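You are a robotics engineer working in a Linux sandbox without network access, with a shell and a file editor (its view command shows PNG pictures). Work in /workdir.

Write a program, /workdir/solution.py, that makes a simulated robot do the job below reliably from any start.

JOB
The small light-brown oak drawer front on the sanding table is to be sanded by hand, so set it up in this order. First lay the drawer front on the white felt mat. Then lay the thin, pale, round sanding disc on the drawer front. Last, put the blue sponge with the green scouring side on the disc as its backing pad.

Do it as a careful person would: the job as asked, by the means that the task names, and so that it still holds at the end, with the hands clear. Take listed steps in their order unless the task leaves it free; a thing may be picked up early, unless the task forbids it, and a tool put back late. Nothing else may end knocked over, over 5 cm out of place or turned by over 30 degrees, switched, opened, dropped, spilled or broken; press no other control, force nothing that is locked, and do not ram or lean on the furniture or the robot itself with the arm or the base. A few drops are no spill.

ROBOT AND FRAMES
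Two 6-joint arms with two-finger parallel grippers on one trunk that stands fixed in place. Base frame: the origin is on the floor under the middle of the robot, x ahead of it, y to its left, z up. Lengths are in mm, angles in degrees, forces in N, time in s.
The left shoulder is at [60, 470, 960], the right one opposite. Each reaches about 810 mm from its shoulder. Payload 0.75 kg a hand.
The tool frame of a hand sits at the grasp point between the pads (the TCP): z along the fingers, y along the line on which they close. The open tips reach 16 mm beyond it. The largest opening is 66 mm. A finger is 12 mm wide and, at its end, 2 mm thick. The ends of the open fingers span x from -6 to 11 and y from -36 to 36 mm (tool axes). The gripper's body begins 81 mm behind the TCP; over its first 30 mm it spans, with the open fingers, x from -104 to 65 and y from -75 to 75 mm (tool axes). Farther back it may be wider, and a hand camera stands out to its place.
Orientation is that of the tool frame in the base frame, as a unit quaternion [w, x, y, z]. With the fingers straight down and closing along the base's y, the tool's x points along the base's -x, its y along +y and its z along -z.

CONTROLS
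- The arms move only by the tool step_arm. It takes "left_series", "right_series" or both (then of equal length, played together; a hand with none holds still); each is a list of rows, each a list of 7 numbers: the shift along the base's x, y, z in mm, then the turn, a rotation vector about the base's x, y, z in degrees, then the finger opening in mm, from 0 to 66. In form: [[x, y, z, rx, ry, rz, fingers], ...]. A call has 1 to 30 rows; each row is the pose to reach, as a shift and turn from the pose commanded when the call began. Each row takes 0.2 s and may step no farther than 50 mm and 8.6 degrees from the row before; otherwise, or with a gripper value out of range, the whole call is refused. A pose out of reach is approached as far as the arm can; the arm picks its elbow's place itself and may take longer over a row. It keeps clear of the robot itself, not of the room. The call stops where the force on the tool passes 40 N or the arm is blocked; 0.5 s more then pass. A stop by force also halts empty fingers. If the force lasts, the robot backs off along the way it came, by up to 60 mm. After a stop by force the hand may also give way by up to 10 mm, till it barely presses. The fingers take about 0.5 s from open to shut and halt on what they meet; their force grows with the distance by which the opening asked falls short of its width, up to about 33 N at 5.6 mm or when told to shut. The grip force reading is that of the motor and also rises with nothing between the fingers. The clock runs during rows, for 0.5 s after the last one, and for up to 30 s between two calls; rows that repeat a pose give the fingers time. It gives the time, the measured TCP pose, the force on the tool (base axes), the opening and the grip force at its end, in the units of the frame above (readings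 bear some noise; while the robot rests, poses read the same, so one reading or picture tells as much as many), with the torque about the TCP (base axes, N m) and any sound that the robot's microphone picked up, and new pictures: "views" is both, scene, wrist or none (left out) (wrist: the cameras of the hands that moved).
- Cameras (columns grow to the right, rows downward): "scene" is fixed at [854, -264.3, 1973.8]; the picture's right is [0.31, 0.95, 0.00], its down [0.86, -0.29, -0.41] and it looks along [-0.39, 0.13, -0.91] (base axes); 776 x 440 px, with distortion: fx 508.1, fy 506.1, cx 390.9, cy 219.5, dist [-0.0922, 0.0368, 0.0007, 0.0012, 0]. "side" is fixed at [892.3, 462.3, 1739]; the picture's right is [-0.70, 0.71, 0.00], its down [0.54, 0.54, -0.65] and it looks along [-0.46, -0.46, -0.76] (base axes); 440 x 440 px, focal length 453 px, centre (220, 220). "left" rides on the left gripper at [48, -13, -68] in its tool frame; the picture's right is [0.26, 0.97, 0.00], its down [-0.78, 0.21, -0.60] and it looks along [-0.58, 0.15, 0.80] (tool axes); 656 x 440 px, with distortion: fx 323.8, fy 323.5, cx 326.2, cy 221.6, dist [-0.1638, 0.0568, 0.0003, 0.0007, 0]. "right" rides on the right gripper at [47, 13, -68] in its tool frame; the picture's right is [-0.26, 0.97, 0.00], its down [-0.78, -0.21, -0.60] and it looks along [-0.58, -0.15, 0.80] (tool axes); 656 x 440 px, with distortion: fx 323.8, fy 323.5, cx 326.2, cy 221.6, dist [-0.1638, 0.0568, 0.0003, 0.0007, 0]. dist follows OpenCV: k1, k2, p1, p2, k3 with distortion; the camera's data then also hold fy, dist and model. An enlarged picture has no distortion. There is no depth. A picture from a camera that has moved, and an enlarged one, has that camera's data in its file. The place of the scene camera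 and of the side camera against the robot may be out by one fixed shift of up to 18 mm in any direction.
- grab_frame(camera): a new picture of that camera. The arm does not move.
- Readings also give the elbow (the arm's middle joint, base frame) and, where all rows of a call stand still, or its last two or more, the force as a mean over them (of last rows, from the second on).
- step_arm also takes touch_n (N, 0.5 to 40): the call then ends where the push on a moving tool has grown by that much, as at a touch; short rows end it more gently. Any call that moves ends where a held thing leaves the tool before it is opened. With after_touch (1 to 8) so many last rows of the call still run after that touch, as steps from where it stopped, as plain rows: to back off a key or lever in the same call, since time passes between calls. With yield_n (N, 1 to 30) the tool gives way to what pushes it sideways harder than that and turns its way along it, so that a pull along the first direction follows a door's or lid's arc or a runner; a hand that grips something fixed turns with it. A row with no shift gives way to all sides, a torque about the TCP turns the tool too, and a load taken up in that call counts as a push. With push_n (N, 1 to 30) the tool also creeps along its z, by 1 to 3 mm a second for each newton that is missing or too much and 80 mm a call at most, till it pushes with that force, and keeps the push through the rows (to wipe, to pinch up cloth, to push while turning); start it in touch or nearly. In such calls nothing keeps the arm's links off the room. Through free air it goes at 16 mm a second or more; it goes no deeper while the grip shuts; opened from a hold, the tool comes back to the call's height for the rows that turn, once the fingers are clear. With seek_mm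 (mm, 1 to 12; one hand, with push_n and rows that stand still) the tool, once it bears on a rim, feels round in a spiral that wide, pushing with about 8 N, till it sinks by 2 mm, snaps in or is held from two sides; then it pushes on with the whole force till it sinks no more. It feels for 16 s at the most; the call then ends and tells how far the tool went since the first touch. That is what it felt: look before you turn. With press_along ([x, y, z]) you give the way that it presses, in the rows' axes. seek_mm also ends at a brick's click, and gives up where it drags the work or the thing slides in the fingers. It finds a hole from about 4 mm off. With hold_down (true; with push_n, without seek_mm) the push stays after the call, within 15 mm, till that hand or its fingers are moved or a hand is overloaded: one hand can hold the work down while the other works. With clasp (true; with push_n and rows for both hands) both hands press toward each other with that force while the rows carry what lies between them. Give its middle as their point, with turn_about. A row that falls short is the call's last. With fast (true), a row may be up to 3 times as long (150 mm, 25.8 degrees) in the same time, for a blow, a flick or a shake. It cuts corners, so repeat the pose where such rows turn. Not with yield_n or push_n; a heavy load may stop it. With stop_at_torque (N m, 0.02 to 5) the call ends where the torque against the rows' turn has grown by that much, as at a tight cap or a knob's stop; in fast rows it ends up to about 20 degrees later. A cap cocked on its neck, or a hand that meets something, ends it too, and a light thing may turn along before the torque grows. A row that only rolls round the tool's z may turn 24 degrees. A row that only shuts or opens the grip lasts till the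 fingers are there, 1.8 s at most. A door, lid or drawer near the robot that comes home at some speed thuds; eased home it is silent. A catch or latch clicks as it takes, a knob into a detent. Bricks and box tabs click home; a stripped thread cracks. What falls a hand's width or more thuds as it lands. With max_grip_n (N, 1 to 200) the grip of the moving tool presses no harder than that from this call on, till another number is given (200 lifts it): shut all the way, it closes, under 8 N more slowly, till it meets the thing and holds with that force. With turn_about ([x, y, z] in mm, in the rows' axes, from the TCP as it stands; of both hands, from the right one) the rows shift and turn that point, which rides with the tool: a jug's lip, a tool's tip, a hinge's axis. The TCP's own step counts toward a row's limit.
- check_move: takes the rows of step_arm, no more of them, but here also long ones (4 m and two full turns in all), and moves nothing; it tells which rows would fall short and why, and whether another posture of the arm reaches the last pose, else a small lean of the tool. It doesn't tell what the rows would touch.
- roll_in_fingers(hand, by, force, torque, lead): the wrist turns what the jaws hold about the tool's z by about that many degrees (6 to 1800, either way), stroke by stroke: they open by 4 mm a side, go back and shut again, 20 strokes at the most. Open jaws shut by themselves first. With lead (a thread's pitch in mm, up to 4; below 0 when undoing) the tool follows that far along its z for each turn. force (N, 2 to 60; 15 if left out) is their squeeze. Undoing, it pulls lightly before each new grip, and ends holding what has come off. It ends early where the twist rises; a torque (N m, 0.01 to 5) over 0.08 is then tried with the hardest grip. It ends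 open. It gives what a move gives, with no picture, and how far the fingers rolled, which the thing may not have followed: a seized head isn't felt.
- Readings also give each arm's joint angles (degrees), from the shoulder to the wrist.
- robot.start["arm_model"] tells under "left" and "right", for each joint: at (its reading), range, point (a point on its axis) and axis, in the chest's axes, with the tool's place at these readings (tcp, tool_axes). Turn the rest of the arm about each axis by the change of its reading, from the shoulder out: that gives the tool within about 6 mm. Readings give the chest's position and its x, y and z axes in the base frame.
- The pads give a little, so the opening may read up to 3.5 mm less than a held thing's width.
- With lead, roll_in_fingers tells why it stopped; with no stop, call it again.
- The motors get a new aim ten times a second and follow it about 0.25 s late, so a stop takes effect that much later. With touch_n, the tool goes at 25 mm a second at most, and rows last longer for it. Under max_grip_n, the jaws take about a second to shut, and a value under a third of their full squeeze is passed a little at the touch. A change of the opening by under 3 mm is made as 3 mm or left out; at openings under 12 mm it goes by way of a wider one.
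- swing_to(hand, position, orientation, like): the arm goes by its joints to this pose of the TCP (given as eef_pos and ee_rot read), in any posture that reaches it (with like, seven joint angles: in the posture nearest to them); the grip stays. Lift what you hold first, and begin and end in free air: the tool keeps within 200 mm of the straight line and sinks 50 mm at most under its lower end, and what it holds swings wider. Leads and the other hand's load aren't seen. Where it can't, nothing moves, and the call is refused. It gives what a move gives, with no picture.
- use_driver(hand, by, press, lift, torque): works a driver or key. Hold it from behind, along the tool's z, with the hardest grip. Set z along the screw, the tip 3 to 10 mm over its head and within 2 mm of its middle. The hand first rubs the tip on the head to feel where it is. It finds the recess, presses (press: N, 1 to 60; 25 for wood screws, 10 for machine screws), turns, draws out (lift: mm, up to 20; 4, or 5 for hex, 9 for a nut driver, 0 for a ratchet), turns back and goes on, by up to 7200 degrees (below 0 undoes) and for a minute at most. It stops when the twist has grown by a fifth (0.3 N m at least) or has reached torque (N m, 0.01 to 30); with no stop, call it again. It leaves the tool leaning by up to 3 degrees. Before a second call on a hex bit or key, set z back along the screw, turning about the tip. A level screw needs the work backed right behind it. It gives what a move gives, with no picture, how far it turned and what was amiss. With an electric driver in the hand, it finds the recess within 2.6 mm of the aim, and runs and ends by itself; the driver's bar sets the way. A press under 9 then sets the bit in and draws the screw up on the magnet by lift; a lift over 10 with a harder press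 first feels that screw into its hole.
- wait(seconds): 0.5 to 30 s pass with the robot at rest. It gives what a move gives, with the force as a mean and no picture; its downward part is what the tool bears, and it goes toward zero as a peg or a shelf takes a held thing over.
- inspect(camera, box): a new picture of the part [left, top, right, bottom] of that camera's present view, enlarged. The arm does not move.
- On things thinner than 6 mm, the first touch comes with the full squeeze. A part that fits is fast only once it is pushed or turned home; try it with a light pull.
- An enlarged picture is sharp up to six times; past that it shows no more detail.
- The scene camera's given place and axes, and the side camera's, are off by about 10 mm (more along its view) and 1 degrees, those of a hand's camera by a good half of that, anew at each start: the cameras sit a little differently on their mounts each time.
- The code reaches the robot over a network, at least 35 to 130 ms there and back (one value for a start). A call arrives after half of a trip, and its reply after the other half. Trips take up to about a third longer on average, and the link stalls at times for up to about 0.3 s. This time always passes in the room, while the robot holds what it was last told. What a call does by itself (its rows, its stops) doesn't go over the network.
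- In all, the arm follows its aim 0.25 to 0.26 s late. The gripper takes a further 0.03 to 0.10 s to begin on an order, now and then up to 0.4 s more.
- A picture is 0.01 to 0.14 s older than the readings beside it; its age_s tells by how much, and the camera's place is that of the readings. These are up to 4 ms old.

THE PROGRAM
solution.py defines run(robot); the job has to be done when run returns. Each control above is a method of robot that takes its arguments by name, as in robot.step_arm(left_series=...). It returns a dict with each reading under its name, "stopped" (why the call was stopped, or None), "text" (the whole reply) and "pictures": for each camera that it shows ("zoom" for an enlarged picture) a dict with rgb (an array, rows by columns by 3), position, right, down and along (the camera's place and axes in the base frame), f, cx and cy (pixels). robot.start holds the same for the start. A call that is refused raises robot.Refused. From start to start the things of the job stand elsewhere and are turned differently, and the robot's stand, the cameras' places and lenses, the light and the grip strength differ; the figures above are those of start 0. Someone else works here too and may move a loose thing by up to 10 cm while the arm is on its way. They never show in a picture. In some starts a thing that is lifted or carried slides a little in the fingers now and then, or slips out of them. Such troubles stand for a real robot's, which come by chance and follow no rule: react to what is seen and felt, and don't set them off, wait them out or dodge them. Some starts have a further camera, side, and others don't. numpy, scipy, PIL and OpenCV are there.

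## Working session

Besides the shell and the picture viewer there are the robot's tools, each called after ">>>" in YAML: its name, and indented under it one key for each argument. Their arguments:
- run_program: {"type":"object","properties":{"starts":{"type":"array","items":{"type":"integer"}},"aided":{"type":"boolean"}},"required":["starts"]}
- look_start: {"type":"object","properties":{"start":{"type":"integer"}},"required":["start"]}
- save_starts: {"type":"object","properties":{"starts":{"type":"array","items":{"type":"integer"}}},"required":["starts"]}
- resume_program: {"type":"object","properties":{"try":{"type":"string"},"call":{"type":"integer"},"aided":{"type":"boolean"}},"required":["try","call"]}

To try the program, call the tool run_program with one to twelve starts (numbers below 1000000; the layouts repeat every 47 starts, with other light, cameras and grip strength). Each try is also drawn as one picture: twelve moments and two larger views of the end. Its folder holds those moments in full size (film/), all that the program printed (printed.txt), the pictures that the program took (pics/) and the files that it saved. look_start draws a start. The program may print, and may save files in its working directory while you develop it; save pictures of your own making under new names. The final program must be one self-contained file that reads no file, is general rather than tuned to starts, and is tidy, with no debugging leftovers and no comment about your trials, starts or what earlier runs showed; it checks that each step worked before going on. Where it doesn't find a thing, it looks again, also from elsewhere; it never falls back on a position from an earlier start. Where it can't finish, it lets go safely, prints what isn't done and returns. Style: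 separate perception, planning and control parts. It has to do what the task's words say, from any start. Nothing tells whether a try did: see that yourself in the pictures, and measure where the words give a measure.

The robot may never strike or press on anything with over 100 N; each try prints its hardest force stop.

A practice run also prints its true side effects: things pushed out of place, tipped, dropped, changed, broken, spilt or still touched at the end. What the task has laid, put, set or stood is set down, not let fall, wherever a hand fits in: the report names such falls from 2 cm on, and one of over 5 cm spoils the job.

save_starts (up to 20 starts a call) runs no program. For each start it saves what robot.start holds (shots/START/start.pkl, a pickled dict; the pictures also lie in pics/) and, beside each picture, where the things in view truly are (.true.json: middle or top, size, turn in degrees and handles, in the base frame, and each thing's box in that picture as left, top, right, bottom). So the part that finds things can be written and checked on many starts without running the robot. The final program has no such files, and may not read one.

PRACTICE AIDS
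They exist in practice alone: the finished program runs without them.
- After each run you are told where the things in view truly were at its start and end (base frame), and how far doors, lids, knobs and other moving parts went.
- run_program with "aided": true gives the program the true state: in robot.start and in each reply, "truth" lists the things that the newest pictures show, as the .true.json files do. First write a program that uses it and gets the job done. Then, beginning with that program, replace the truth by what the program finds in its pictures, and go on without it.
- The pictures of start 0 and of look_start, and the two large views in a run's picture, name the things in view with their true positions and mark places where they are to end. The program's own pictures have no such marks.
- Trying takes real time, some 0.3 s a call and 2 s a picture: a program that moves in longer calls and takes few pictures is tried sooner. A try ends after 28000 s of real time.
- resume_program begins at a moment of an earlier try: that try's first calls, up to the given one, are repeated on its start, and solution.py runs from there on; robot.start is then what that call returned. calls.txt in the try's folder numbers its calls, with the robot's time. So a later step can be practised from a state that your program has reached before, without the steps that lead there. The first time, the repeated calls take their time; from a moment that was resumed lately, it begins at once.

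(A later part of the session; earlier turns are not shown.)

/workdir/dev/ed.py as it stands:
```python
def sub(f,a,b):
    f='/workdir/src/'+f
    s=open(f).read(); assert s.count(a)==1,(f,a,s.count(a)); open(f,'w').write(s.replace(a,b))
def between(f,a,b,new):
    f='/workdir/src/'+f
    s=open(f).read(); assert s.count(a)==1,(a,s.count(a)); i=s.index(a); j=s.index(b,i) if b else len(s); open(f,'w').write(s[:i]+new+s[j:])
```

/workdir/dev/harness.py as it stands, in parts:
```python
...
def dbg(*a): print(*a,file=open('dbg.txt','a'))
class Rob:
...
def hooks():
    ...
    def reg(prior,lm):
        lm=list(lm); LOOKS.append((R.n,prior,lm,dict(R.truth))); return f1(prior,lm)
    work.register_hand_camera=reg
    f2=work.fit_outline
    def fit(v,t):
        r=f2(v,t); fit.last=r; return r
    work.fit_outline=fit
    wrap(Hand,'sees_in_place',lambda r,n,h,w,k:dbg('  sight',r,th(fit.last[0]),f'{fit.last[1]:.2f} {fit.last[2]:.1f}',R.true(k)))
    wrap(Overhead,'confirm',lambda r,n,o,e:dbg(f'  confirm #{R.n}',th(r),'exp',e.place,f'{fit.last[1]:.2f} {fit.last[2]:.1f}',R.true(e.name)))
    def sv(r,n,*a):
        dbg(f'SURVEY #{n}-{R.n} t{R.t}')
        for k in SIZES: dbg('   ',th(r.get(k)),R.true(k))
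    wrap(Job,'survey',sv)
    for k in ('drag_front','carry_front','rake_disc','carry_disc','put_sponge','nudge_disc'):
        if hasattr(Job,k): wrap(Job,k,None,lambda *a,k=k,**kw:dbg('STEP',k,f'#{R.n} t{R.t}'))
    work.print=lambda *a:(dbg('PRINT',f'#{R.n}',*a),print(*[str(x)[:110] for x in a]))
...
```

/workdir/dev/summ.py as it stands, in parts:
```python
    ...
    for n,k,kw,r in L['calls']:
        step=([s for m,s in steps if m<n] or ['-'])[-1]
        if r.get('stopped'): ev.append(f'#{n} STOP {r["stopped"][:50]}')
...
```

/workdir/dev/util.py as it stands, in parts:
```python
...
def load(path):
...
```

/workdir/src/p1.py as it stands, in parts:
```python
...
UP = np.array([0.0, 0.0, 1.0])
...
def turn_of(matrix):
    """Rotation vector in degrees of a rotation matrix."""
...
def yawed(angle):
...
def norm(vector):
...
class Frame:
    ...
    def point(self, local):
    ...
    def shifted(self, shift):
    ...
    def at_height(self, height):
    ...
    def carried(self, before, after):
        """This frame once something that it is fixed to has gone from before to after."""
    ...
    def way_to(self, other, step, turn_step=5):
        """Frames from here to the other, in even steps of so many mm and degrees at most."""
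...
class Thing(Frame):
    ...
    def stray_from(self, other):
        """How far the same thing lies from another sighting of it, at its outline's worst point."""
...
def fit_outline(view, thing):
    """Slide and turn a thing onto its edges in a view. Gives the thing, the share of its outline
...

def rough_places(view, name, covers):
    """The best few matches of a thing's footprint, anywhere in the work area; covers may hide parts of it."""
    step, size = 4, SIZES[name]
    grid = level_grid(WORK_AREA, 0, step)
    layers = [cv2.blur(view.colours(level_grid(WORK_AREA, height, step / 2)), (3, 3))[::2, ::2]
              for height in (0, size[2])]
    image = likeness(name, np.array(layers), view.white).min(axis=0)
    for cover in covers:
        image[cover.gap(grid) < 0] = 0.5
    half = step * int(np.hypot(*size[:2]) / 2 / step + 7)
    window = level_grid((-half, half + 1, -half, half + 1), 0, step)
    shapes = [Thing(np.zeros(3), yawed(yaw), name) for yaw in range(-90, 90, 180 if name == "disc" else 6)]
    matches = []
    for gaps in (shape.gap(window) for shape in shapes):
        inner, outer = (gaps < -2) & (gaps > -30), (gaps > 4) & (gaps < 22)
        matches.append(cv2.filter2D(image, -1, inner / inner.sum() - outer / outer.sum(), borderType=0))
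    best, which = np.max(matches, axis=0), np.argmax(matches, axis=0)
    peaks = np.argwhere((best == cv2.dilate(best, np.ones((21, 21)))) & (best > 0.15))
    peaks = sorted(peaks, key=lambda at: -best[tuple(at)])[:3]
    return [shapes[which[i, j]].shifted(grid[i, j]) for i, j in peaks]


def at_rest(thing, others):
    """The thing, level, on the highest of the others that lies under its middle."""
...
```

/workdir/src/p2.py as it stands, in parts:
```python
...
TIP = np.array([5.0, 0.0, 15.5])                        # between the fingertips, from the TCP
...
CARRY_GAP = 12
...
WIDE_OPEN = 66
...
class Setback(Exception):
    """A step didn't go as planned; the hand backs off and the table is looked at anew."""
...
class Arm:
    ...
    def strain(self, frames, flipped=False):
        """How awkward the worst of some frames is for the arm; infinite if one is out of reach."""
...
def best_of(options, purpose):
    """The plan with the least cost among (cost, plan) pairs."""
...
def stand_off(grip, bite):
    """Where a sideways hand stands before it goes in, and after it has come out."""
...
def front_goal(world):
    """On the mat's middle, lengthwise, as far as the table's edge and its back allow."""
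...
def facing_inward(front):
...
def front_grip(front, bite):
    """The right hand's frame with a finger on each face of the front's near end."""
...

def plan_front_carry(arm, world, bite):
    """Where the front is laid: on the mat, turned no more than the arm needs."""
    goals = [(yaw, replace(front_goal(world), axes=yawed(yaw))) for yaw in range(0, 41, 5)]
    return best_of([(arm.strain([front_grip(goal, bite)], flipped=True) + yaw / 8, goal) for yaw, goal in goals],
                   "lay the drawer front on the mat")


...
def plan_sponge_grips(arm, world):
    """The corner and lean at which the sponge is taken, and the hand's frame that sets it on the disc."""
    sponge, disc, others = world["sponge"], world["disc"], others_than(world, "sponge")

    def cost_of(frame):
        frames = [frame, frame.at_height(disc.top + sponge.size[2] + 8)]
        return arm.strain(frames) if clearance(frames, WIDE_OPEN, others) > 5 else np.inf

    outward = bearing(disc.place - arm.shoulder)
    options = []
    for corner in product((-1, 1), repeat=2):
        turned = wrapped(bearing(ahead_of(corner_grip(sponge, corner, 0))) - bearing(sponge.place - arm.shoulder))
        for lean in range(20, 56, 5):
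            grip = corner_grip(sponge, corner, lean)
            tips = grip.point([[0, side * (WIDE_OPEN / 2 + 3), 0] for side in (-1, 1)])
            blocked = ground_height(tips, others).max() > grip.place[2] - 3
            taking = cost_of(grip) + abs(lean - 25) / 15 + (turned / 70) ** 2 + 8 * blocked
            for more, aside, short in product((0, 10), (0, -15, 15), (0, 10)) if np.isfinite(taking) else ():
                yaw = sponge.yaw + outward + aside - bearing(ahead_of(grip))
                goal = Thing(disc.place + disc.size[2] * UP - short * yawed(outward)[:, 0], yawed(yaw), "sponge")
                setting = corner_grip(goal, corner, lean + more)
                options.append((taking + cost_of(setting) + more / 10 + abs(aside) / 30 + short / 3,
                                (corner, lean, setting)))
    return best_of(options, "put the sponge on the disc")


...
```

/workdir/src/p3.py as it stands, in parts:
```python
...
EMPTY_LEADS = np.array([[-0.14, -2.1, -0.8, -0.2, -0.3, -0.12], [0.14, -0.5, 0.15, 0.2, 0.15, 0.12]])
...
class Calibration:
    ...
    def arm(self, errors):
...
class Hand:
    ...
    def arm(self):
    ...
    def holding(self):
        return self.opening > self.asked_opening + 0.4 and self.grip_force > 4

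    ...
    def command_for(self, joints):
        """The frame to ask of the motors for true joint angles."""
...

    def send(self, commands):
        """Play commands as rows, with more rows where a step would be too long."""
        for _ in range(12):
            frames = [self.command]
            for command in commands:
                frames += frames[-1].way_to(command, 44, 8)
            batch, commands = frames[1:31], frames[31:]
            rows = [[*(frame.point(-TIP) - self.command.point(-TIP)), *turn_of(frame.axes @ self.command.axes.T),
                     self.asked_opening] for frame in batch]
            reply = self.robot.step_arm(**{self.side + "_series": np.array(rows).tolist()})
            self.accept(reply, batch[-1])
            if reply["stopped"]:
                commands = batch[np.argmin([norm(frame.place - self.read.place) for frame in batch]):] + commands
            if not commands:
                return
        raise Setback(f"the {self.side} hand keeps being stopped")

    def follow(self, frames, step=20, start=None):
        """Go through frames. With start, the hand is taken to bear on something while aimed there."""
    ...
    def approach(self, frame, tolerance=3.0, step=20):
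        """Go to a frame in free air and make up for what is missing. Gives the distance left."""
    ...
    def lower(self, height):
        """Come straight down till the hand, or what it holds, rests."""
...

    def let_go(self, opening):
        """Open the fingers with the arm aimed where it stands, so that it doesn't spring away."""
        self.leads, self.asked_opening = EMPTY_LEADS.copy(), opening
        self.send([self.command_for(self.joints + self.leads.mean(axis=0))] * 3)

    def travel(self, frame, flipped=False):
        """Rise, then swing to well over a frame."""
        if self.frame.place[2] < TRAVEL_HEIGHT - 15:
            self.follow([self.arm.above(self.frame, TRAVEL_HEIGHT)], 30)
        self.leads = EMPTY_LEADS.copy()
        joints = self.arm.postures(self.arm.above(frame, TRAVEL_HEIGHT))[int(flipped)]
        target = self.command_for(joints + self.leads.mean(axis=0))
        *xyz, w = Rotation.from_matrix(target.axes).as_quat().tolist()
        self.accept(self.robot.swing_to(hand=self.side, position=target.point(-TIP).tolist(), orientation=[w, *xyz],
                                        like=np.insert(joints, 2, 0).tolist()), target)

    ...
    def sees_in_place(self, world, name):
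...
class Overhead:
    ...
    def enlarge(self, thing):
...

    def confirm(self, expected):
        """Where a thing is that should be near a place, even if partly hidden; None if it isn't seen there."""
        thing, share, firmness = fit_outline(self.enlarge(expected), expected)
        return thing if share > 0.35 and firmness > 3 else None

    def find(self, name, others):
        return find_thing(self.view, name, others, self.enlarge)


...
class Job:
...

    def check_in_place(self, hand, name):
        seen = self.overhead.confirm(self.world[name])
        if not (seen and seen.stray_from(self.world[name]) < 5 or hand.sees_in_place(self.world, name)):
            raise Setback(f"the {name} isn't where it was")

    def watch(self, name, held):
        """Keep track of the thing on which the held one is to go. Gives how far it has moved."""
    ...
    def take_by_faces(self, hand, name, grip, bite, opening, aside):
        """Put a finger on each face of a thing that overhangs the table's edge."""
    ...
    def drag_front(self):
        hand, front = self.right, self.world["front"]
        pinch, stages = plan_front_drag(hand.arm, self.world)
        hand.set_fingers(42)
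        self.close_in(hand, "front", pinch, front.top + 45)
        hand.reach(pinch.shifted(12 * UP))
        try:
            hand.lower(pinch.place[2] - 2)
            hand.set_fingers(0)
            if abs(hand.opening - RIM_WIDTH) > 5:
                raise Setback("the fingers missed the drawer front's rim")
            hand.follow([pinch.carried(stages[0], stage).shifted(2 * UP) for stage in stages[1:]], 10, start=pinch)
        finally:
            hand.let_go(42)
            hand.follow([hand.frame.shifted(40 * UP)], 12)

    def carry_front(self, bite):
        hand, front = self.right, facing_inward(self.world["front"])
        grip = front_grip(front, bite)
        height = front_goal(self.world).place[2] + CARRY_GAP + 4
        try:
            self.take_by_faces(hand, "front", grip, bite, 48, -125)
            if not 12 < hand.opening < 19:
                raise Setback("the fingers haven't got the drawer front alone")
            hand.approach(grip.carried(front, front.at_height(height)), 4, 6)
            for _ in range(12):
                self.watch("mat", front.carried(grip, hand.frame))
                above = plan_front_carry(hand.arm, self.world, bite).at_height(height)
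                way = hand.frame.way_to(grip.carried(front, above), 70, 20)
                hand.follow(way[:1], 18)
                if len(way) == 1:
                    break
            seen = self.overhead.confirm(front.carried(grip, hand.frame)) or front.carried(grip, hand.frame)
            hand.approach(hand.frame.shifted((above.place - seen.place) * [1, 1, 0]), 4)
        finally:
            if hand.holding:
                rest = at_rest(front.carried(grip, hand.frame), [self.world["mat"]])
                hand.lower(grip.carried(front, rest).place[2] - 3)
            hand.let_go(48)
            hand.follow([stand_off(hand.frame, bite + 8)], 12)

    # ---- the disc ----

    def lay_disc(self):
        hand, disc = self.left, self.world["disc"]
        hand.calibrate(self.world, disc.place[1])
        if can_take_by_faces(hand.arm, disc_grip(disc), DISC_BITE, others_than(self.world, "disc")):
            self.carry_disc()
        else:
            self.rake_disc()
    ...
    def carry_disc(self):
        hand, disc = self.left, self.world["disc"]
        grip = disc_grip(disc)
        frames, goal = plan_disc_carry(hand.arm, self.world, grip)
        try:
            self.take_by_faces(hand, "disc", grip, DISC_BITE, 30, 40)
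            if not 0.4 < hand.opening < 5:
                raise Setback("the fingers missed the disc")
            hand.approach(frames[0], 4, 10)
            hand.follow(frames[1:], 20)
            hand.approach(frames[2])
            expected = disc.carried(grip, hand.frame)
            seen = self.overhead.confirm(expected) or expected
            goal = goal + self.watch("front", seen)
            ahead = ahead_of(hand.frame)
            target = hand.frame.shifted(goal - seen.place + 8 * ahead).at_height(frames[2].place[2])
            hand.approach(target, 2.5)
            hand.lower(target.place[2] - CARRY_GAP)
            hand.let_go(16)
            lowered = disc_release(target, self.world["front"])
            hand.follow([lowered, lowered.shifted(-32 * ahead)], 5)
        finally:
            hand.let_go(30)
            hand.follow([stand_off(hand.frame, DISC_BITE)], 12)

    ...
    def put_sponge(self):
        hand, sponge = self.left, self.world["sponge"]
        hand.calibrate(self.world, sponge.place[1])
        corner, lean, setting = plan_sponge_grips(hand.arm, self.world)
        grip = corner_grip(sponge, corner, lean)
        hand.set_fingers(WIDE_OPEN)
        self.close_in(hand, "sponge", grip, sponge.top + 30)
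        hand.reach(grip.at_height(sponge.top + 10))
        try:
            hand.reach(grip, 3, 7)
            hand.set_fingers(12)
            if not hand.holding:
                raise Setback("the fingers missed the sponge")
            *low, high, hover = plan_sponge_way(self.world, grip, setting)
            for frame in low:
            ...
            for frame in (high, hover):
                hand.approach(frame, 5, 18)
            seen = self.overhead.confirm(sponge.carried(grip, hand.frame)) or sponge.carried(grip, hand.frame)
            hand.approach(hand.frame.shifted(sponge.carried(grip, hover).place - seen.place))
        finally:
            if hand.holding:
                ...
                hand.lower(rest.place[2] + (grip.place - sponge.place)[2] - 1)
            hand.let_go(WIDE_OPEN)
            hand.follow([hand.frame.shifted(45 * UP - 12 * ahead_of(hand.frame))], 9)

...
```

```bash
cd /workdir; F='look #\|mat \[\|SURVEY'; echo 17; awk '/STEP put_sponge/{f=1} f' runs/023_start17/dbg.txt | grep -v "$F\|front \[" | sed -n '5,40p' | cut -c1-150; for s in 24 26; do echo $s; grep -B7 -A6 "PRINT.*rim" runs/023_start$s/dbg.txt | grep -v "$F" | cut -c1-150; done; echo 20; awk '/STEP carry_front/{n++} n==2' runs/023_start20/dbg.txt | grep -v "$F" | sed -n '7,20p' | cut -c1-150
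```

```text
17
  confirm #125 sponge [ 55.8 440.8   0. ] yaw 84.7 exp [ 56.1 440.8   0. ] 0.64 10.0 true [ 57.5 438. ] z[32.] yaw None tilt None
  reach 1 err [ 1.1  0.5 -0.2] #126 t121.5 l tip [ 34.6 409.5  41.8] op 66.0 gf 0.1 F [2 0 7] q [ 20  -3 113 -25  59  70]
  reach 1 err [ 2.1 -0.9  1.2] #127 t123.0 l tip [ 35.6 408.1  11.4] op 66.0 gf 0.0 F [ 2 -1  7] q [ 20   0 116 -27  54  74]
  let_go (66,) #130 t127.3 l tip [ 35.9 407.4  10.9] op 65.5 gf 0.0 F [ 2  1 -7] q [ 20   0 117 -27  53  74]
  follow   err [ 2.  -1.   7.4] #131 t129.0 l tip [ 28.7 398.9  63.3] op 65.5 gf 0.0 F [  2   0 -10] q [ 22  -5 112 -25  62  71]
PRINT #131 Setback: the left hand has lost its hold
  follow   err [-0.3 -0.1 -0.4] #132 t130.2 l tip [ 28.3 398.8 129.6] op 65.5 gf 0.0 F [ 2 -2 -9] q [ 22  -8 101 -23  73  65]
  travel #133 t131.8 l tip [-118.   463.6  189.7] op 65.5 gf 0.1 F [ 7 -2 -1] q [  0 -24 101   0 103   0] 
    disc [ 56.7 -19.9  26.5] yaw -90.0 true [ 57.5 -21. ] z[27. 29.] yaw -22.0 tilt 0
    sponge [ 57.4 439.7   0. ] yaw 86.9 true [ 58.5 437. ] z[32.] yaw None tilt None
STEP put_sponge #141 t131.8
  fingers (66,) #142 t134.4 l tip [-118.5  463.6  190.1] op 65.5 gf 0.1 F [ 7 -2 -1] q [  0 -24 101   0 103   0]
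  travel #143 t136.1 l tip [ 25.8 482.1 134.8] op 65.5 gf 0.0 F [-12  -4  -5] q [-15  -8 100  22  76 -66] 
  reach 1 err [-1.8  0.9  3.1] #145 t137.7 l tip [ 38.1 475.4  65.1] op 65.5 gf 0.1 F [0 1 7] q [-13  -4 110  25  64 -71]
  confirm #147 sponge [ 57.4 439.7   0. ] yaw 86.9 exp [ 57.4 439.7   0. ] 0.96 20.0 true [ 58.5 437. ] z[32.] yaw None tilt None
  reach 1 err [ 0.1 -0.6  0.4] #148 t139.0 l tip [ 40.  473.9  42.4] op 65.5 gf 0.2 F [0 2 7] q [-13  -2 112  25  60 -72]
  reach 1 err [1.  0.4 0.4] #149 t140.6 l tip [ 40.8 475.   10.7] op 65.5 gf 0.1 F [ 1 -1  8] q [-13   0 116  27  54 -75]
  fingers (12,) #150 t142.4 l tip [ 40.7 475.6   9.4] op 13.9 gf 11.6 F [-4 -2  4] q [-13   0 116  27  54 -75]
  reach 1 err [-0.4 -0.4 -0.9] #151 t143.3 l tip [ 39.5 474.1  39.4] op 13.9 gf 11.7 F [  1   0 -10] q [-13  -2 113  25  59 -72]
  reach 1 err [-1.3  0.4 -1.5] #152 t147.3 l tip [ 39.2 178.9  38.7] op 13.9 gf 11.3 F [-13   8  -5] q [ 34   9  99   9  49 -20]
  confirm #153 disc [ 56.7 -19.9  26.5] yaw -90.0 exp [ 56.7 -19.9  26.5] 1.00 30.0 true [ 57.5 -21. ] z[27. 29.] yaw -22.0 tilt 0
  reach 1 err [ 2.7 -0.8 -1. ] #154 t148.4 l tip [ 43.2 177.7  67.7] op 13.9 gf 10.6 F [  1   0 -10] q [ 34   8  94   8  54 -18]
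  reach 1 err [-2.4 -1.1 -3.9] #155 t150.9 l tip [38.4 14.6 64.8] op 13.9 gf 11.1 F [-15  19  -7] q [50 30 61  1 64 -1]
  confirm #156 sponge [ 56.  -19.6  54.3] yaw 73.2 exp [ 54.  -21.   54.3] 0.38 6.0 true [ 53.5 -22. ] z[88.] yaw None tilt None
  reach 1 err [-0.2 -1.2 -1.2] #157 t151.8 l tip [38.9 13.1 67.8] op 13.9 gf 11.2 F [-16  18  -8] q [50 30 60  1 65 -1]
  follow C err [ 0.5 -0.4  0.7] #158 t154.0 l tip [39.4 12.7 38.4] op 13.9 gf 11.1 F [ 2 -2  7] q [50 31 65  1 60 -1]
  let_go (66,) #159 t155.1 l tip [39.2 13.  38. ] op 65.8 gf 0.0 F [ 3 -4  0] q [50 31 65  1 59 -1]
  follow   err [ 0.3 -0.9 -7.1] #160 t156.9 l tip [32.1 21.5 76. ] op 65.8 gf 0.1 F [ 1  0 -9] q [50 28 62  1 66 -1]
  follow   err [ 0.4 -0.6 -2.2] #161 t157.9 l tip [ 28.4  25.6 127.8] op 65.8 gf 0.0 F [-6  7 -9] q [50 28 52  1 76 -1]
  travel #162 t159.6 l tip [-116.3  463.6  192.3] op 65.8 gf 0.1 F [12  0  7] q [  0 -24 101   0 103   0] 
    disc [ 62.6 -28.7  26.5] yaw -90.0 true [ 63.5 -30. ] z[21. 30.] yaw -19.0 tilt 3
    sponge [ 61.1 -31.1  28.5] yaw 82.8 true [ 62.5 -32. ] z[60.] yaw None tilt None
PRINT #170 Done.
24
  confirm #15 front [ 102.  -267.5    0. ] yaw 27.1 exp [ 102.  -267.7    0. ] 0.75 31.0 true [ 102.5 -268. ] z[ 0. 21.] yaw 27.0 tilt 0
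  reach 1 err [-0.1  0.1 -0.8] #16 t13.8 r tip [ 132.  -326.3   27.2] op 42.0 gf 0.0 F [-25  -5  -5] q [ 11  40  47   0  93 -16]
  follow C err [-0.5 -0.1  3.4] #17 t15.3 r tip [ 131.5 -326.4   17.4] op 42.0 gf 0.1 F [25  5  9] q [ 11  39  50   0  90 -16]
  fingers (0,) #18 t16.7 r tip [ 131.4 -326.1   17.5] op 0.0 gf 24.9 F [22  4  6] q [ 11  39  50   0  90 -16]
  let_go (42,) #19 t18.0 r tip [ 131.6 -328.    17.7] op 41.5 gf 0.0 F [-9 -2 -3] q [ 11  39  50   0  90 -16]
  follow   err [-0.6  0.3  0.9] #20 t19.6 r tip [ 131.  -327.7   58.6] op 41.5 gf 0.0 F [-29  -5  -9] q [ 11  40  40   0  99 -16]
PRINT #20 Setback: the fingers missed the drawer front's rim
  follow   err [ 0.3  0.1 -2.6] #21 t21.0 r tip [  72.6 -339.4  127.4] op 41.5 gf 0.2 F [23  3  8] q [ 11  25  52   0 102 -16]
  travel #22 t22.8 r tip [-168.7 -431.1  188.2] op 41.5 gf 0.0 F [9 1 6] q [  0 -24 100   0 103  -1] 
    front [ 196.6 -272.5    0. ] yaw 24.2 true [ 196.5 -273. ] z[ 0. 21.] yaw 24.0 tilt 0
    disc [ 81.  152.3   0. ] yaw -90.0 true [ 81.5 151. ] z[0. 2.] yaw -80.0 tilt 0
26
  confirm #15 front [ 101.5 -271.2    0. ] yaw 38.8 exp [ 101.4 -271.1    0. ] 0.90 35.0 true [ 101.5 -271. ] z[ 0. 21.] yaw 39.0 tilt 0
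  reach 1 err [-0.5  0.8 -1.5] #16 t12.1 r tip [  59.6 -218.9   26.5] op 41.9 gf 0.1 F [4 1 7] q [ 19  26  72   0  82 -20]
  follow C err [ 0.1 -0.9  1. ] #17 t13.5 r tip [  59.7 -219.7   15. ] op 41.9 gf 0.0 F [5 1 8] q [ 19  26  74   0  80 -20]
  fingers (0,) #18 t14.8 r tip [  59.2 -219.1   12.6] op 0.0 gf 25.4 F [7 3 7] q [ 19  26  74   0  80 -20]
  let_go (42,) #19 t16.0 r tip [  59.1 -219.1   11.9] op 41.9 gf 0.1 F [2 1 1] q [ 19  26  74   0  80 -20]
  follow   err [-0.1 -0.7 -3.9] #20 t17.3 r tip [  58.9 -219.8   47.9] op 41.9 gf 0.0 F [ -2   0 -10] q [ 19  26  68   0  87 -20]
PRINT #20 Setback: the fingers missed the drawer front's rim
  follow   err [-0.7 -0.4  1.9] #21 t18.5 r tip [  53.7 -221.8  131.9] op 41.9 gf 0.1 F [-24  -7 -12] q [ 19  25  53   0 102 -20]
  travel #22 t20.2 r tip [-169.5 -373.6  193.7] op 41.9 gf 0.2 F [11  0 11] q [  0 -24 100   0 103   0] 
    front [ 142.8 -302.1    0. ] yaw 41.1 true [ 142.5 -302. ] z[ 0. 21.] yaw 41.0 tilt 0
    disc [106.9 207.9   0. ] yaw -90.0 true [106.5 207. ] z[0. 2.] yaw -77.0 tilt 0
20
  confirm #74 front [  68.  -203.9    0. ] yaw -1.7 exp [  68.2 -203.9    0. ] 1.00 44.0 true [  71.5 -205. ] z[ 0. 21.] yaw -2.0 tilt 0
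  reach 2 err [ 0.2 -0.3  0.3] #76 t78.7 r tip [ -36.5 -201.1    8.3] op 47.9 gf 0.0 F [ -1   0 -10] q [  61   24  137   64  -81 -107]
  fingers (0,) #77 t80.0 r tip [ -36.1 -201.     9.6] op 18.0 gf 27.0 F [ 2  4 -3] q [  60   24  137   64  -81 -108]
  reach 2 err [-0.7 -1.  -2.7] #79 t82.4 r tip [ -37.4 -201.8   26.8] op 17.7 gf 26.3 F [ -3  -1 -18] q [  61   19  137   64  -79 -111]
  follow   err [-0.1  0.7 -2.2] #81 t84.5 r tip [ -40.8 -140.6   25.5] op 19.0 gf 26.8 F [ -5 -13   2] q [  66   25  126   70  -79 -118]
  follow   err [-1.1 -2.1 -1.6] #83 t86.0 r tip [-45.  -82.5  25.9] op 19.0 gf 27.3 F [ -5 -14   1] q [  70   30  114   74  -79 -125]
  follow   err [ 0.5 -0.5 -0.9] #85 t87.5 r tip [-46.6 -20.7  28.6] op 19.4 gf 26.9 F [ -5 -16   0] q [  73   36  100   78  -79 -132]
  confirm #86 front [ 54.7 -42.8  20.6] yaw -12.8 exp [ 58.4 -21.   20.6] 0.72 25.0 true [ 60.5 -47. ] z[ 5. 42.] yaw -14.0 tilt 3
  reach 1 err [ 0.1 -1.5 -1.1] #87 t88.6 r tip [-43.1   0.4  27.5] op 19.4 gf 27.2 F [ -5 -19   0] q [  74   39   94   79  -78 -135]
  follow C err [0.4 1.  5.7] #88 t90.2 r tip [-42.7   1.3  16.2] op 18.0 gf 27.1 F [ -5 -17   6] q [  74   42   93   78  -79 -134]
  let_go (48,) #89 t91.4 r tip [-42.7   0.9  15.6] op 47.9 gf 0.0 F [ 1  4 -2] q [  74   42   93   79  -79 -134]
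  follow   err [ 0.5 -1.2 -4.7] #90 t93.2 r tip [-113.2    0.7   10.9] op 47.9 gf 0.1 F [  3  16 -10] q [  82   40   97   85  -86 -133]
  follow   err [-0.2 -1.5  0. ] #91 t94.6 r tip [-113.4   -0.7  130. ] op 47.9 gf 0.1 F [ 0 -3 -8] q [  82   26   95   87  -84 -149]
  travel #92 t99.0 r tip [-165.6 -428.7  192.7] op 47.9 gf 0.1 F [12  1  9] q [  0 -24 101   0 102   0] 
```

```bash
cd /workdir; for d in runs/02[123]_start*; do echo -n "${d#runs/} "; awk '/STEP carry_front/{f=1;k=0} /STEP (drag|rake)/{f=0} f&&/confirm.*front/&&k==0{c=$0} f&&/fingers \(0/{g=$0;k=1} f&&/confirm.*front/&&k==1{e=$0;k=2} END{match(g,/tip.*F/); a=substr(g,RSTART,RLENGTH-2); match(c,/true.*\] z/); b=substr(c,RSTART,RLENGTH-2); match(e,/z\[.*/); print a,b,substr(e,RSTART,RLENGTH)}' $d/dbg.txt; done; cd dev; python - <<E
import sys; sys.path.insert(0,'../src')
import pickle,numpy as np
for run,a,b in (('023_start20',74,89),):
  L=pickle.load(open(f'/workdir/runs/{run}/log.pkl','rb'))
  for n,k,kw,r in L['calls']:
    if a<=n<=b and k=='step_arm':
        print(n,[(t['centre'],t['foot_top_z'],t['yaw'],t['tilt']) for t in r.get('truth') or [] if 'oak' in t['name']], r['right_opening'],r['right_ee_rot'])
E
```

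```text
021_start1 tip [ -36.5 -207.3    4.2] op 16.5 gf 33.0 true [  70.5 -209. ] z[14. 42.] yaw -4.0 tilt 1
021_start13 tip [ -14.5 -255.1    9.2] op 18.0 gf 28.0 true [  91.5 -254. ] z[19. 44.] yaw 0.0 tilt 1
021_start16 tip [ -36.6 -207.8    5.9] op 16.6 gf 26.5 true [  68.5 -210. ] z[16. 56.] yaw 0.0 tilt 4
021_start21 tip [ -40.2 -209.2    8.5] op 17.7 gf 25.6 true [  65.5 -208. ] z[18. 43.] yaw 179.0 tilt 1
021_start26 tip [ -35.4 -212.6    8.7] op 17.5 gf 32.9 true [  70.5 -210. ] z[17. 51.] yaw -1.0 tilt 2
021_start27 tip [ -32.9 -207.9    7. ] op 16.9 gf 30.9 true [  69.5 -210. ] z[21. 57.] yaw 0.0 tilt 3
021_start8 tip [ -37.7 -207.8    8.6] op 17.5 gf 26.0 true [  68.5 -207. ] z[17. 47.] yaw 180.0 tilt 2
021_start9   
022_start1 tip [ -35.1 -207.3    9.2] op 18.2 gf 32.3 true [  71.5 -210. ] z[13. 42.] yaw -1.0 tilt 1
022_start10 tip [ -32.2 -207.1    5.9] op 16.3 gf 33.2 true [  72.5 -208. ] z[15. 55.] yaw -180.0 tilt 3
022_start11 tip [ -32.2 -201.4    5. ] op 16.6 gf 33.1 true [  73.5 -207. ] z[16. 61.] yaw -1.0 tilt 4
022_start12 tip [ -39.6 -213.6    4.5] op 16.8 gf 32.3 true [  67.5 -212. ] z[19. 63.] yaw 0.0 tilt 4
022_start2 tip [ -35.  -181.2    6. ] op 16.5 gf 33.0 true [  69.5 -211. ] z[17. 58.] yaw 0.0 tilt 4
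022_start3 tip [ -29.7 -205.7    5.8] op 16.4 gf 28.3 true [  74.5 -211. ] z[18. 55.] yaw 180.0 tilt 3
022_start4 tip [ -32.  -206.2    6. ] op 16.3 gf 33.8 true [  70.5 -210. ] z[16. 56.] yaw -1.0 tilt 4
022_start5 tip [ -36.5 -208.8    9.1] op 18.1 gf 33.2 true [  71.5 -210. ] z[17. 45.] yaw 0.0 tilt 1
022_start6 tip [ -40.9 -207.5    5.1] op 16.5 gf 27.1 true [  65.5 -209. ] z[16. 58.] yaw 0.0 tilt 4
022_start7 tip [ -39.5 -214.5    9.3] op 17.5 gf 33.2 true [  64.5 -212. ] z[15. 46.] yaw 0.0 tilt 2
022_start8 tip [ -42.6 -209.9    4.1] op 16.8 gf 26.3 true [  66.5 -207. ] z[20. 50.] yaw 180.0 tilt 2
022_start9 tip [ -36.9 -209.3    7.9] op 18.4 gf 33.1 true [  69.5 -210. ] z[19. 43.] yaw 179.0 tilt 1
023_start14 tip [ -15.4 -255.1    8.6] op 17.7 gf 32.9 true [  91.5 -254. ] z[17. 47.] yaw 0.0 tilt 2
023_start15 tip [ -36.  -210.3    7.4] op 17.6 gf 33.0 true [  70.5 -210. ] z[20. 51.] yaw 0.0 tilt 2
023_start17 tip [ -41.2 -205.2    7.2] op 17.8 gf 27.7 true [  67.5 -207. ] z[20. 47.] yaw -1.0 tilt 1
023_start18 tip [ -38.6 -207.2    5.3] op 16.3 gf 33.0 true [  65.5 -209. ] z[15. 57.] yaw 0.0 tilt 4
023_start19 tip [ -35.4 -209.6    5. ] op 16.5 gf 33.3 true [  70.5 -211. ] z[14. 59.] yaw 0.0 tilt 4
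023_start20 tip [ -36.1 -201.     9.6] op 18.0 gf 27.0 true [  71.5 -205. ] z[ 5. 42.] yaw -14.0 tilt 3
023_start22 tip [ -38.7 -185.1    7.8] op 17.8 gf 28.1 true [  66.5 -210. ] z[18. 46.] yaw 180.0 tilt 1
023_start23 tip [ -39.7 -209.3    7.8] op 17.7 gf 33.5 true [  67.5 -209. ] z[18. 51.] yaw 180.0 tilt 2
023_start24 tip [ -39.7 -209.1    9.2] op 18.0 gf 31.8 true [  66.5 -207. ] z[18. 53.] yaw 0.0 tilt 2
023_start25 tip [ -14.9 -254.7    9.8] op 18.3 gf 26.6 true [  91.5 -254. ] z[17. 40.] yaw -1.0 tilt 1
023_start26 tip [ -36.  -211.4    7. ] op 16.5 gf 33.0 true [  70.5 -211. ] z[14. 57.] yaw 0.0 tilt 4
023_start28 tip [ -13.1 -256.6    6.6] op 17.5 gf 32.9 true [  91.5 -254. ] z[19. 56.] yaw 0.0 tilt 3
75 [([520.0, -248.0, 930.0], [920.0, 941.0], -2.0, 0)] 47.9 [-0.493, 0.509, -0.481, 0.515]
76 [([520.0, -248.0, 930.0], [920.0, 941.0], -2.0, 0)] 47.9 [-0.498, 0.502, -0.485, 0.515]
77 [([520.0, -248.0, 931.0], [919.0, 944.0], -2.0, 1)] 18.0 [-0.497, 0.503, -0.484, 0.516]
78 [([518.0, -251.0, 941.0], [928.0, 953.0], -2.0, 1)] 17.7 [-0.487, 0.51, -0.487, 0.515]
79 [([519.0, -250.0, 948.0], [936.0, 959.0], -2.0, 1)] 17.7 [-0.493, 0.507, -0.484, 0.516]
81 [([514.0, -197.0, 941.0], [923.0, 959.0], -7.0, 3)] 19.0 [-0.496, 0.506, -0.482, 0.515]
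83 [([510.0, -138.0, 942.0], [925.0, 959.0], -6.0, 2)] 19.0 [-0.497, 0.509, -0.478, 0.515]
85 [([508.0, -90.0, 943.0], [925.0, 962.0], -14.0, 3)] 19.4 [-0.502, 0.506, -0.478, 0.514]
87 [([512.0, -69.0, 943.0], [925.0, 961.0], -14.0, 3)] 19.4 [-0.5, 0.506, -0.478, 0.514]
88 [([512.0, -68.0, 939.0], [926.0, 952.0], -14.0, 1)] 18.0 [-0.502, 0.5, -0.479, 0.518]
89 [([512.0, -68.0, 937.0], [926.0, 947.0], -14.0, 0)] 47.9 [-0.501, 0.501, -0.481, 0.517]
```

```bash
cd /workdir/dev; python - <<E
import sys; sys.path.insert(0,'../src')
import pickle,numpy as np
for run,ns in (('023_start17',(128,129,130)),('023_start24',(143,144,145)),('023_start26',(144,145,146,147,148))):
  L=pickle.load(open(f'/workdir/runs/{run}/log.pkl','rb'))
  for n,k,kw,r in L['calls']:
    if n in ns: print(run,n,k,r['t'],r['left_opening'],r['left_grasp_force'],(r['stopped'] or '')[:20],[t['centre'] for t in r['truth'] if 'sponge' in t['name']])
E
cd ..; for d in runs/023*; do awk '/STEP put_sponge/{f=1} f&&/confirm.*sponge/{c=$0} f&&/^    sponge/{s=$0} f&&/fingers \(12/{g=$0} END{sub(/.*sponge/,"",c); sub(/z\[.*/,"",c); sub(/.*true/,"",s); sub(/z\[.*/,"",s); match(g,/op.*F/); print c,"end",s,substr(g,RSTART,RLENGTH)}' $d/dbg.txt; done
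```

```text
023_start17 128 step_arm 125.0 12.0 20.1 stopped in row 1 (le [[453.0, 442.0, 936.0]]
023_start17 129 wait 126.1 12.0 20.5  [[453.0, 442.0, 936.0]]
023_start17 130 step_arm 127.3 65.5 0.0  [[457.0, 444.0, 936.0]]
023_start24 143 step_arm 158.0 13.0 6.8 stopped in row 3 (le [[656.0, 301.0, 937.0]]
023_start24 144 wait 159.2 13.0 7.5  [[656.0, 301.0, 937.0]]
023_start24 145 step_arm 160.4 13.0 7.5  [[656.0, 300.0, 937.0]]
023_start26 144 step_arm 142.7 11.2 11.6 stopped in row 3 (le [[500.0, 356.0, 938.0]]
023_start26 145 wait 143.8 12.9 13.8  [[500.0, 356.0, 937.0]]
023_start26 146 step_arm 144.9 13.5 8.3 stopped in row 3 (le [[500.0, 356.0, 937.0]]
023_start26 147 wait 145.9 13.5 8.3  [[500.0, 356.0, 937.0]]
023_start26 148 step_arm 147.1 13.5 8.2  [[501.0, 356.0, 937.0]]
 [ 54.3 -23.2  55.9] yaw 1.1 exp [ 57.5 -21.6  55.9] 0.54 13.0 true [ 55.5 -22. ]  end  [ 64.5 -21. ]  op 14.6 gf 12.6 F
 [ 55.7 -17.1  55.9] yaw -98.6 exp [ 56.2 -18.9  55.9] 0.46 11.0 true [ 55.5 -19. ]  end  [ 60.5 -23. ]  op 14.3 gf 12.7 F
 [ 56.  -19.6  54.3] yaw 73.2 exp [ 54.  -21.   54.3] 0.38 6.0 true [ 53.5 -22. ]  end  [ 62.5 -32. ]  op 13.9 gf 11.6 F
 [ 67.2 -25.3  57.2] yaw -111.3 exp [ 64.1 -27.7  57.2] 0.52 12.0 true [ 62.5 -26. ]  end  [ 61.5 -32. ]  op 14.4 gf 12.7 F
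 [ 61.9 -25.2  56.3] yaw 5.5 exp [ 64.6 -25.   56.3] 0.45 11.0 true [ 63.5 -24. ]  end  [ 68.5 -27. ]  op 14.1 gf 10.8 F
 [ 56.8 -17.8  55.6] yaw -2.4 exp [ 59.5 -17.8  55.6] 0.55 11.0 true [ 60.5 -19. ]  end  [ 66.5 -20. ]  op 13.6 gf 9.3 F
 [64.7  3.3 53.7] yaw -0.2 exp [64.8  5.3 53.7] 0.61 11.0 true [ 67.5 -21. ]  end  [ 73.5 -22. ]  op 14.5 gf 10.4 F
 [ 64.1 -22.   53.3] yaw 74.9 exp [ 62.3 -22.1  53.3] 0.50 13.0 true [ 62.5 -23. ]  end  [ 63.5 -28. ]  op 13.3 gf 9.2 F
 [ 61.4 -21.8  60.7] yaw 0.1 exp [ 61.  -20.   60.7] 0.70 13.0 true [ 63.5 -21. ]  end  [ 63.5 -21. ]  op 13.0 gf 7.5 F
 [ 62.8 -16.1  57.9] yaw -104.6 exp [ 60.7 -19.2  57.9] 0.61 13.0 true [ 59.5 -18. ]  end  [ 58.5 -24. ]  op 14.7 gf 10.3 F
 [ 61.5 -20.3  61.6] yaw -0.1 exp [ 63.  -21.8  61.6] 0.41 11.0 true [ 63.5 -19. ]  end  [ 67.5 -25. ]  op 13.5 gf 8.2 F
 [ 62.9 -21.4  53.7] yaw -104.2 exp [ 58.9 -22.8  53.7] 0.54 11.0 true [ 58.5 -21. ]  end  [ 54.5 -28. ]  op 14.8 gf 13.0 F
```

```bash
cd /workdir/src; PYTHONPATH=/workdir/dev python - <<'E'
from ed import *
sub('p3.py','return self.opening > self.asked_opening + 0.4 and self.grip_force > 4','return self.opening > 0.4 and self.grip_force > 4')
sub('p3.py','''    def send(self, commands):
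        """Play commands as rows, with more rows where a step would be too long."""''','''    def send(self, commands, finger_step=WIDE_OPEN):
        """Play commands as rows, with more rows where a step would be too long."""''')
sub('p3.py','''            rows = [[*(frame.point(-TIP) - self.command.point(-TIP)), *turn_of(frame.axes @ self.command.axes.T),
                     self.asked_opening] for frame in batch]
''','''            rows = [[*(frame.point(-TIP) - self.command.point(-TIP)), *turn_of(frame.axes @ self.command.axes.T),
                     min(self.asked_opening, self.opening + count * finger_step)]
                    for count, frame in enumerate(batch, 1)]
''')
between('p3.py','    def let_go(','    def travel(','''    def let_go(self, opening, finger_step=WIDE_OPEN):
        """Open the fingers with the arm aimed where it stands, so that it doesn't spring away."""
        self.leads, self.asked_opening = EMPTY_LEADS.copy(), opening
        rows = 3 + int(abs(opening - self.opening) / finger_step)
        self.send([self.command_for(self.joints + self.leads.mean(axis=0))] * rows, finger_step)

''')
between('p2.py','def plan_front_carry(','# ---- the disc','''def plan_front_carry(arm, world, front, grip):
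    """The hand's frame that lays the front, held as it is, on the mat, turned no more than the arm needs."""
    frames = [(yaw, grip.carried(front, replace(front_goal(world), axes=yawed(yaw)))) for yaw in range(-20, 41, 5)]
    return best_of([(arm.strain([frame], flipped=True) + abs(yaw) / 8, frame) for yaw, frame in frames],
                   "lay the drawer front on the mat")


''')
sub('p3.py','''    def check_in_place(self, hand, name):
        seen = self.overhead.confirm(self.world[name])
        if not (seen and seen.stray_from(self.world[name]) < 5 or hand.sees_in_place(self.world, name)):
            raise Setback(f"the {name} isn't where it was")
''','''    def check_in_place(self, hand, name, tolerance=5):
        seen = self.overhead.confirm(self.world[name])
        if not (seen and seen.stray_from(self.world[name]) < tolerance or hand.sees_in_place(self.world, name)):
            raise Setback(f"the {name} isn't where it was")

    def sight_held(self, hand, thing, grip):
        """Where a thing is that the hand took with a grip; it may have slid in the fingers since."""
        expected = thing.carried(grip, hand.frame)
        return self.overhead.confirm(expected, wide=True) or expected
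''')
between('p3.py','    def confirm(self, expected):','    def find(','''    def confirm(self, expected, wide=False):
        """Where a thing is that should be near a place, even if partly hidden; None if it isn't seen there."""
        view = self.enlarge(expected)
        starts = [expected] + (slid_guesses(expected) if wide else [])
        thing, share, firmness = max((fit_outline(view, start) for start in starts), key=lambda fit: fit[1])
        return thing if share > 0.35 and firmness > 3 else None

''')
sub('p1.py','''def rough_places(''','''def slid_guesses(thing):
    """Poses round a thing's own, from which a fit finds it after it has slid or swung in a grip."""
    return [replace(thing.shifted(thing.axes @ [along, aside, 0]), axes=thing.axes @ yawed(aside / 2))
            for along, aside in ((0, -20), (0, 20), (0, -40), (0, 40), (20, 0))]


def rough_places(''')
sub('p3.py','''                raise Setback("the fingers missed the drawer front's rim")
''','''                raise Setback("the fingers missed the drawer front's rim")
            self.check_in_place(hand, "front", 12)
''')
between('p3.py','    def carry_front(','    # ---- the disc','''    def carry_front(self, bite):
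        hand, front = self.right, facing_inward(self.world["front"])
        grip = front_grip(front, bite)
        lift = (CARRY_GAP + 4) * UP
        try:
            self.take_by_faces(hand, "front", grip.shifted(-2 * UP), bite, 48, -125)
            if not 12 < hand.opening < 19.3:
                raise Setback("the fingers haven't got the drawer front alone")
            self.check_in_place(hand, "front", 12)
            hand.approach(grip.carried(front, front.at_height(front_goal(self.world).place[2])).shifted(lift), 4, 6)
            for _ in range(12):
                self.watch("mat", front.carried(grip, hand.frame))
                way = hand.frame.way_to(plan_front_carry(hand.arm, self.world, front, grip).shifted(lift), 70, 20)
                hand.follow(way[:1], 18)
                if len(way) == 1:
                    break
            for _ in range(3):
                front, grip = self.sight_held(hand, front, grip), hand.frame
                hover = plan_front_carry(hand.arm, self.world, front, grip).shifted(lift)
                hand.approach(hover, 4, 10)
                if norm(hover.place - grip.place) < 10:
                    break
        finally:
            if hand.holding:
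                held = front.carried(grip, hand.frame)
                hand.lower(hand.frame.place[2] + (at_rest(held, [self.world["mat"]]).place - held.place)[2] - 3)
            hand.let_go(48)
            hand.follow([stand_off(hand.frame, bite + 8)], 12)

''')
sub('p3.py','''            expected = disc.carried(grip, hand.frame)
            seen = self.overhead.confirm(expected) or expected
''','''            seen = self.sight_held(hand, disc, grip)
''')
sub('p3.py','+ 8 * ahead)','+ 6 * ahead)')
sub('p3.py','''            seen = self.overhead.confirm(sponge.carried(grip, hand.frame)) or sponge.carried(grip, hand.frame)
            hand.approach(hand.frame.shifted(sponge.carried(grip, hover).place - seen.place))
''','''            slid = self.sight_held(hand, sponge, grip).place - sponge.carried(grip, hand.frame).place
            hand.approach(hover.shifted(-slid * (norm(slid) > 7)))
''')
sub('p3.py','hand.let_go(WIDE_OPEN)','hand.let_go(WIDE_OPEN, 4)')
sub('p2.py','product((0, 10), (0, -15, 15), (0, 10))','product((0, 10), (0, -15, 15), (4, 12))')
sub('../dev/harness.py',"lambda r,n,o,e:dbg(f'  confirm","lambda r,n,o,e,**k:dbg(f'  confirm")
sub('../dev/summ.py',"""        step=([s""","""        if k=='step_arm' and n==0: pass
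        step=([s""")
E
sh build.sh
```

```text
(no output)
```

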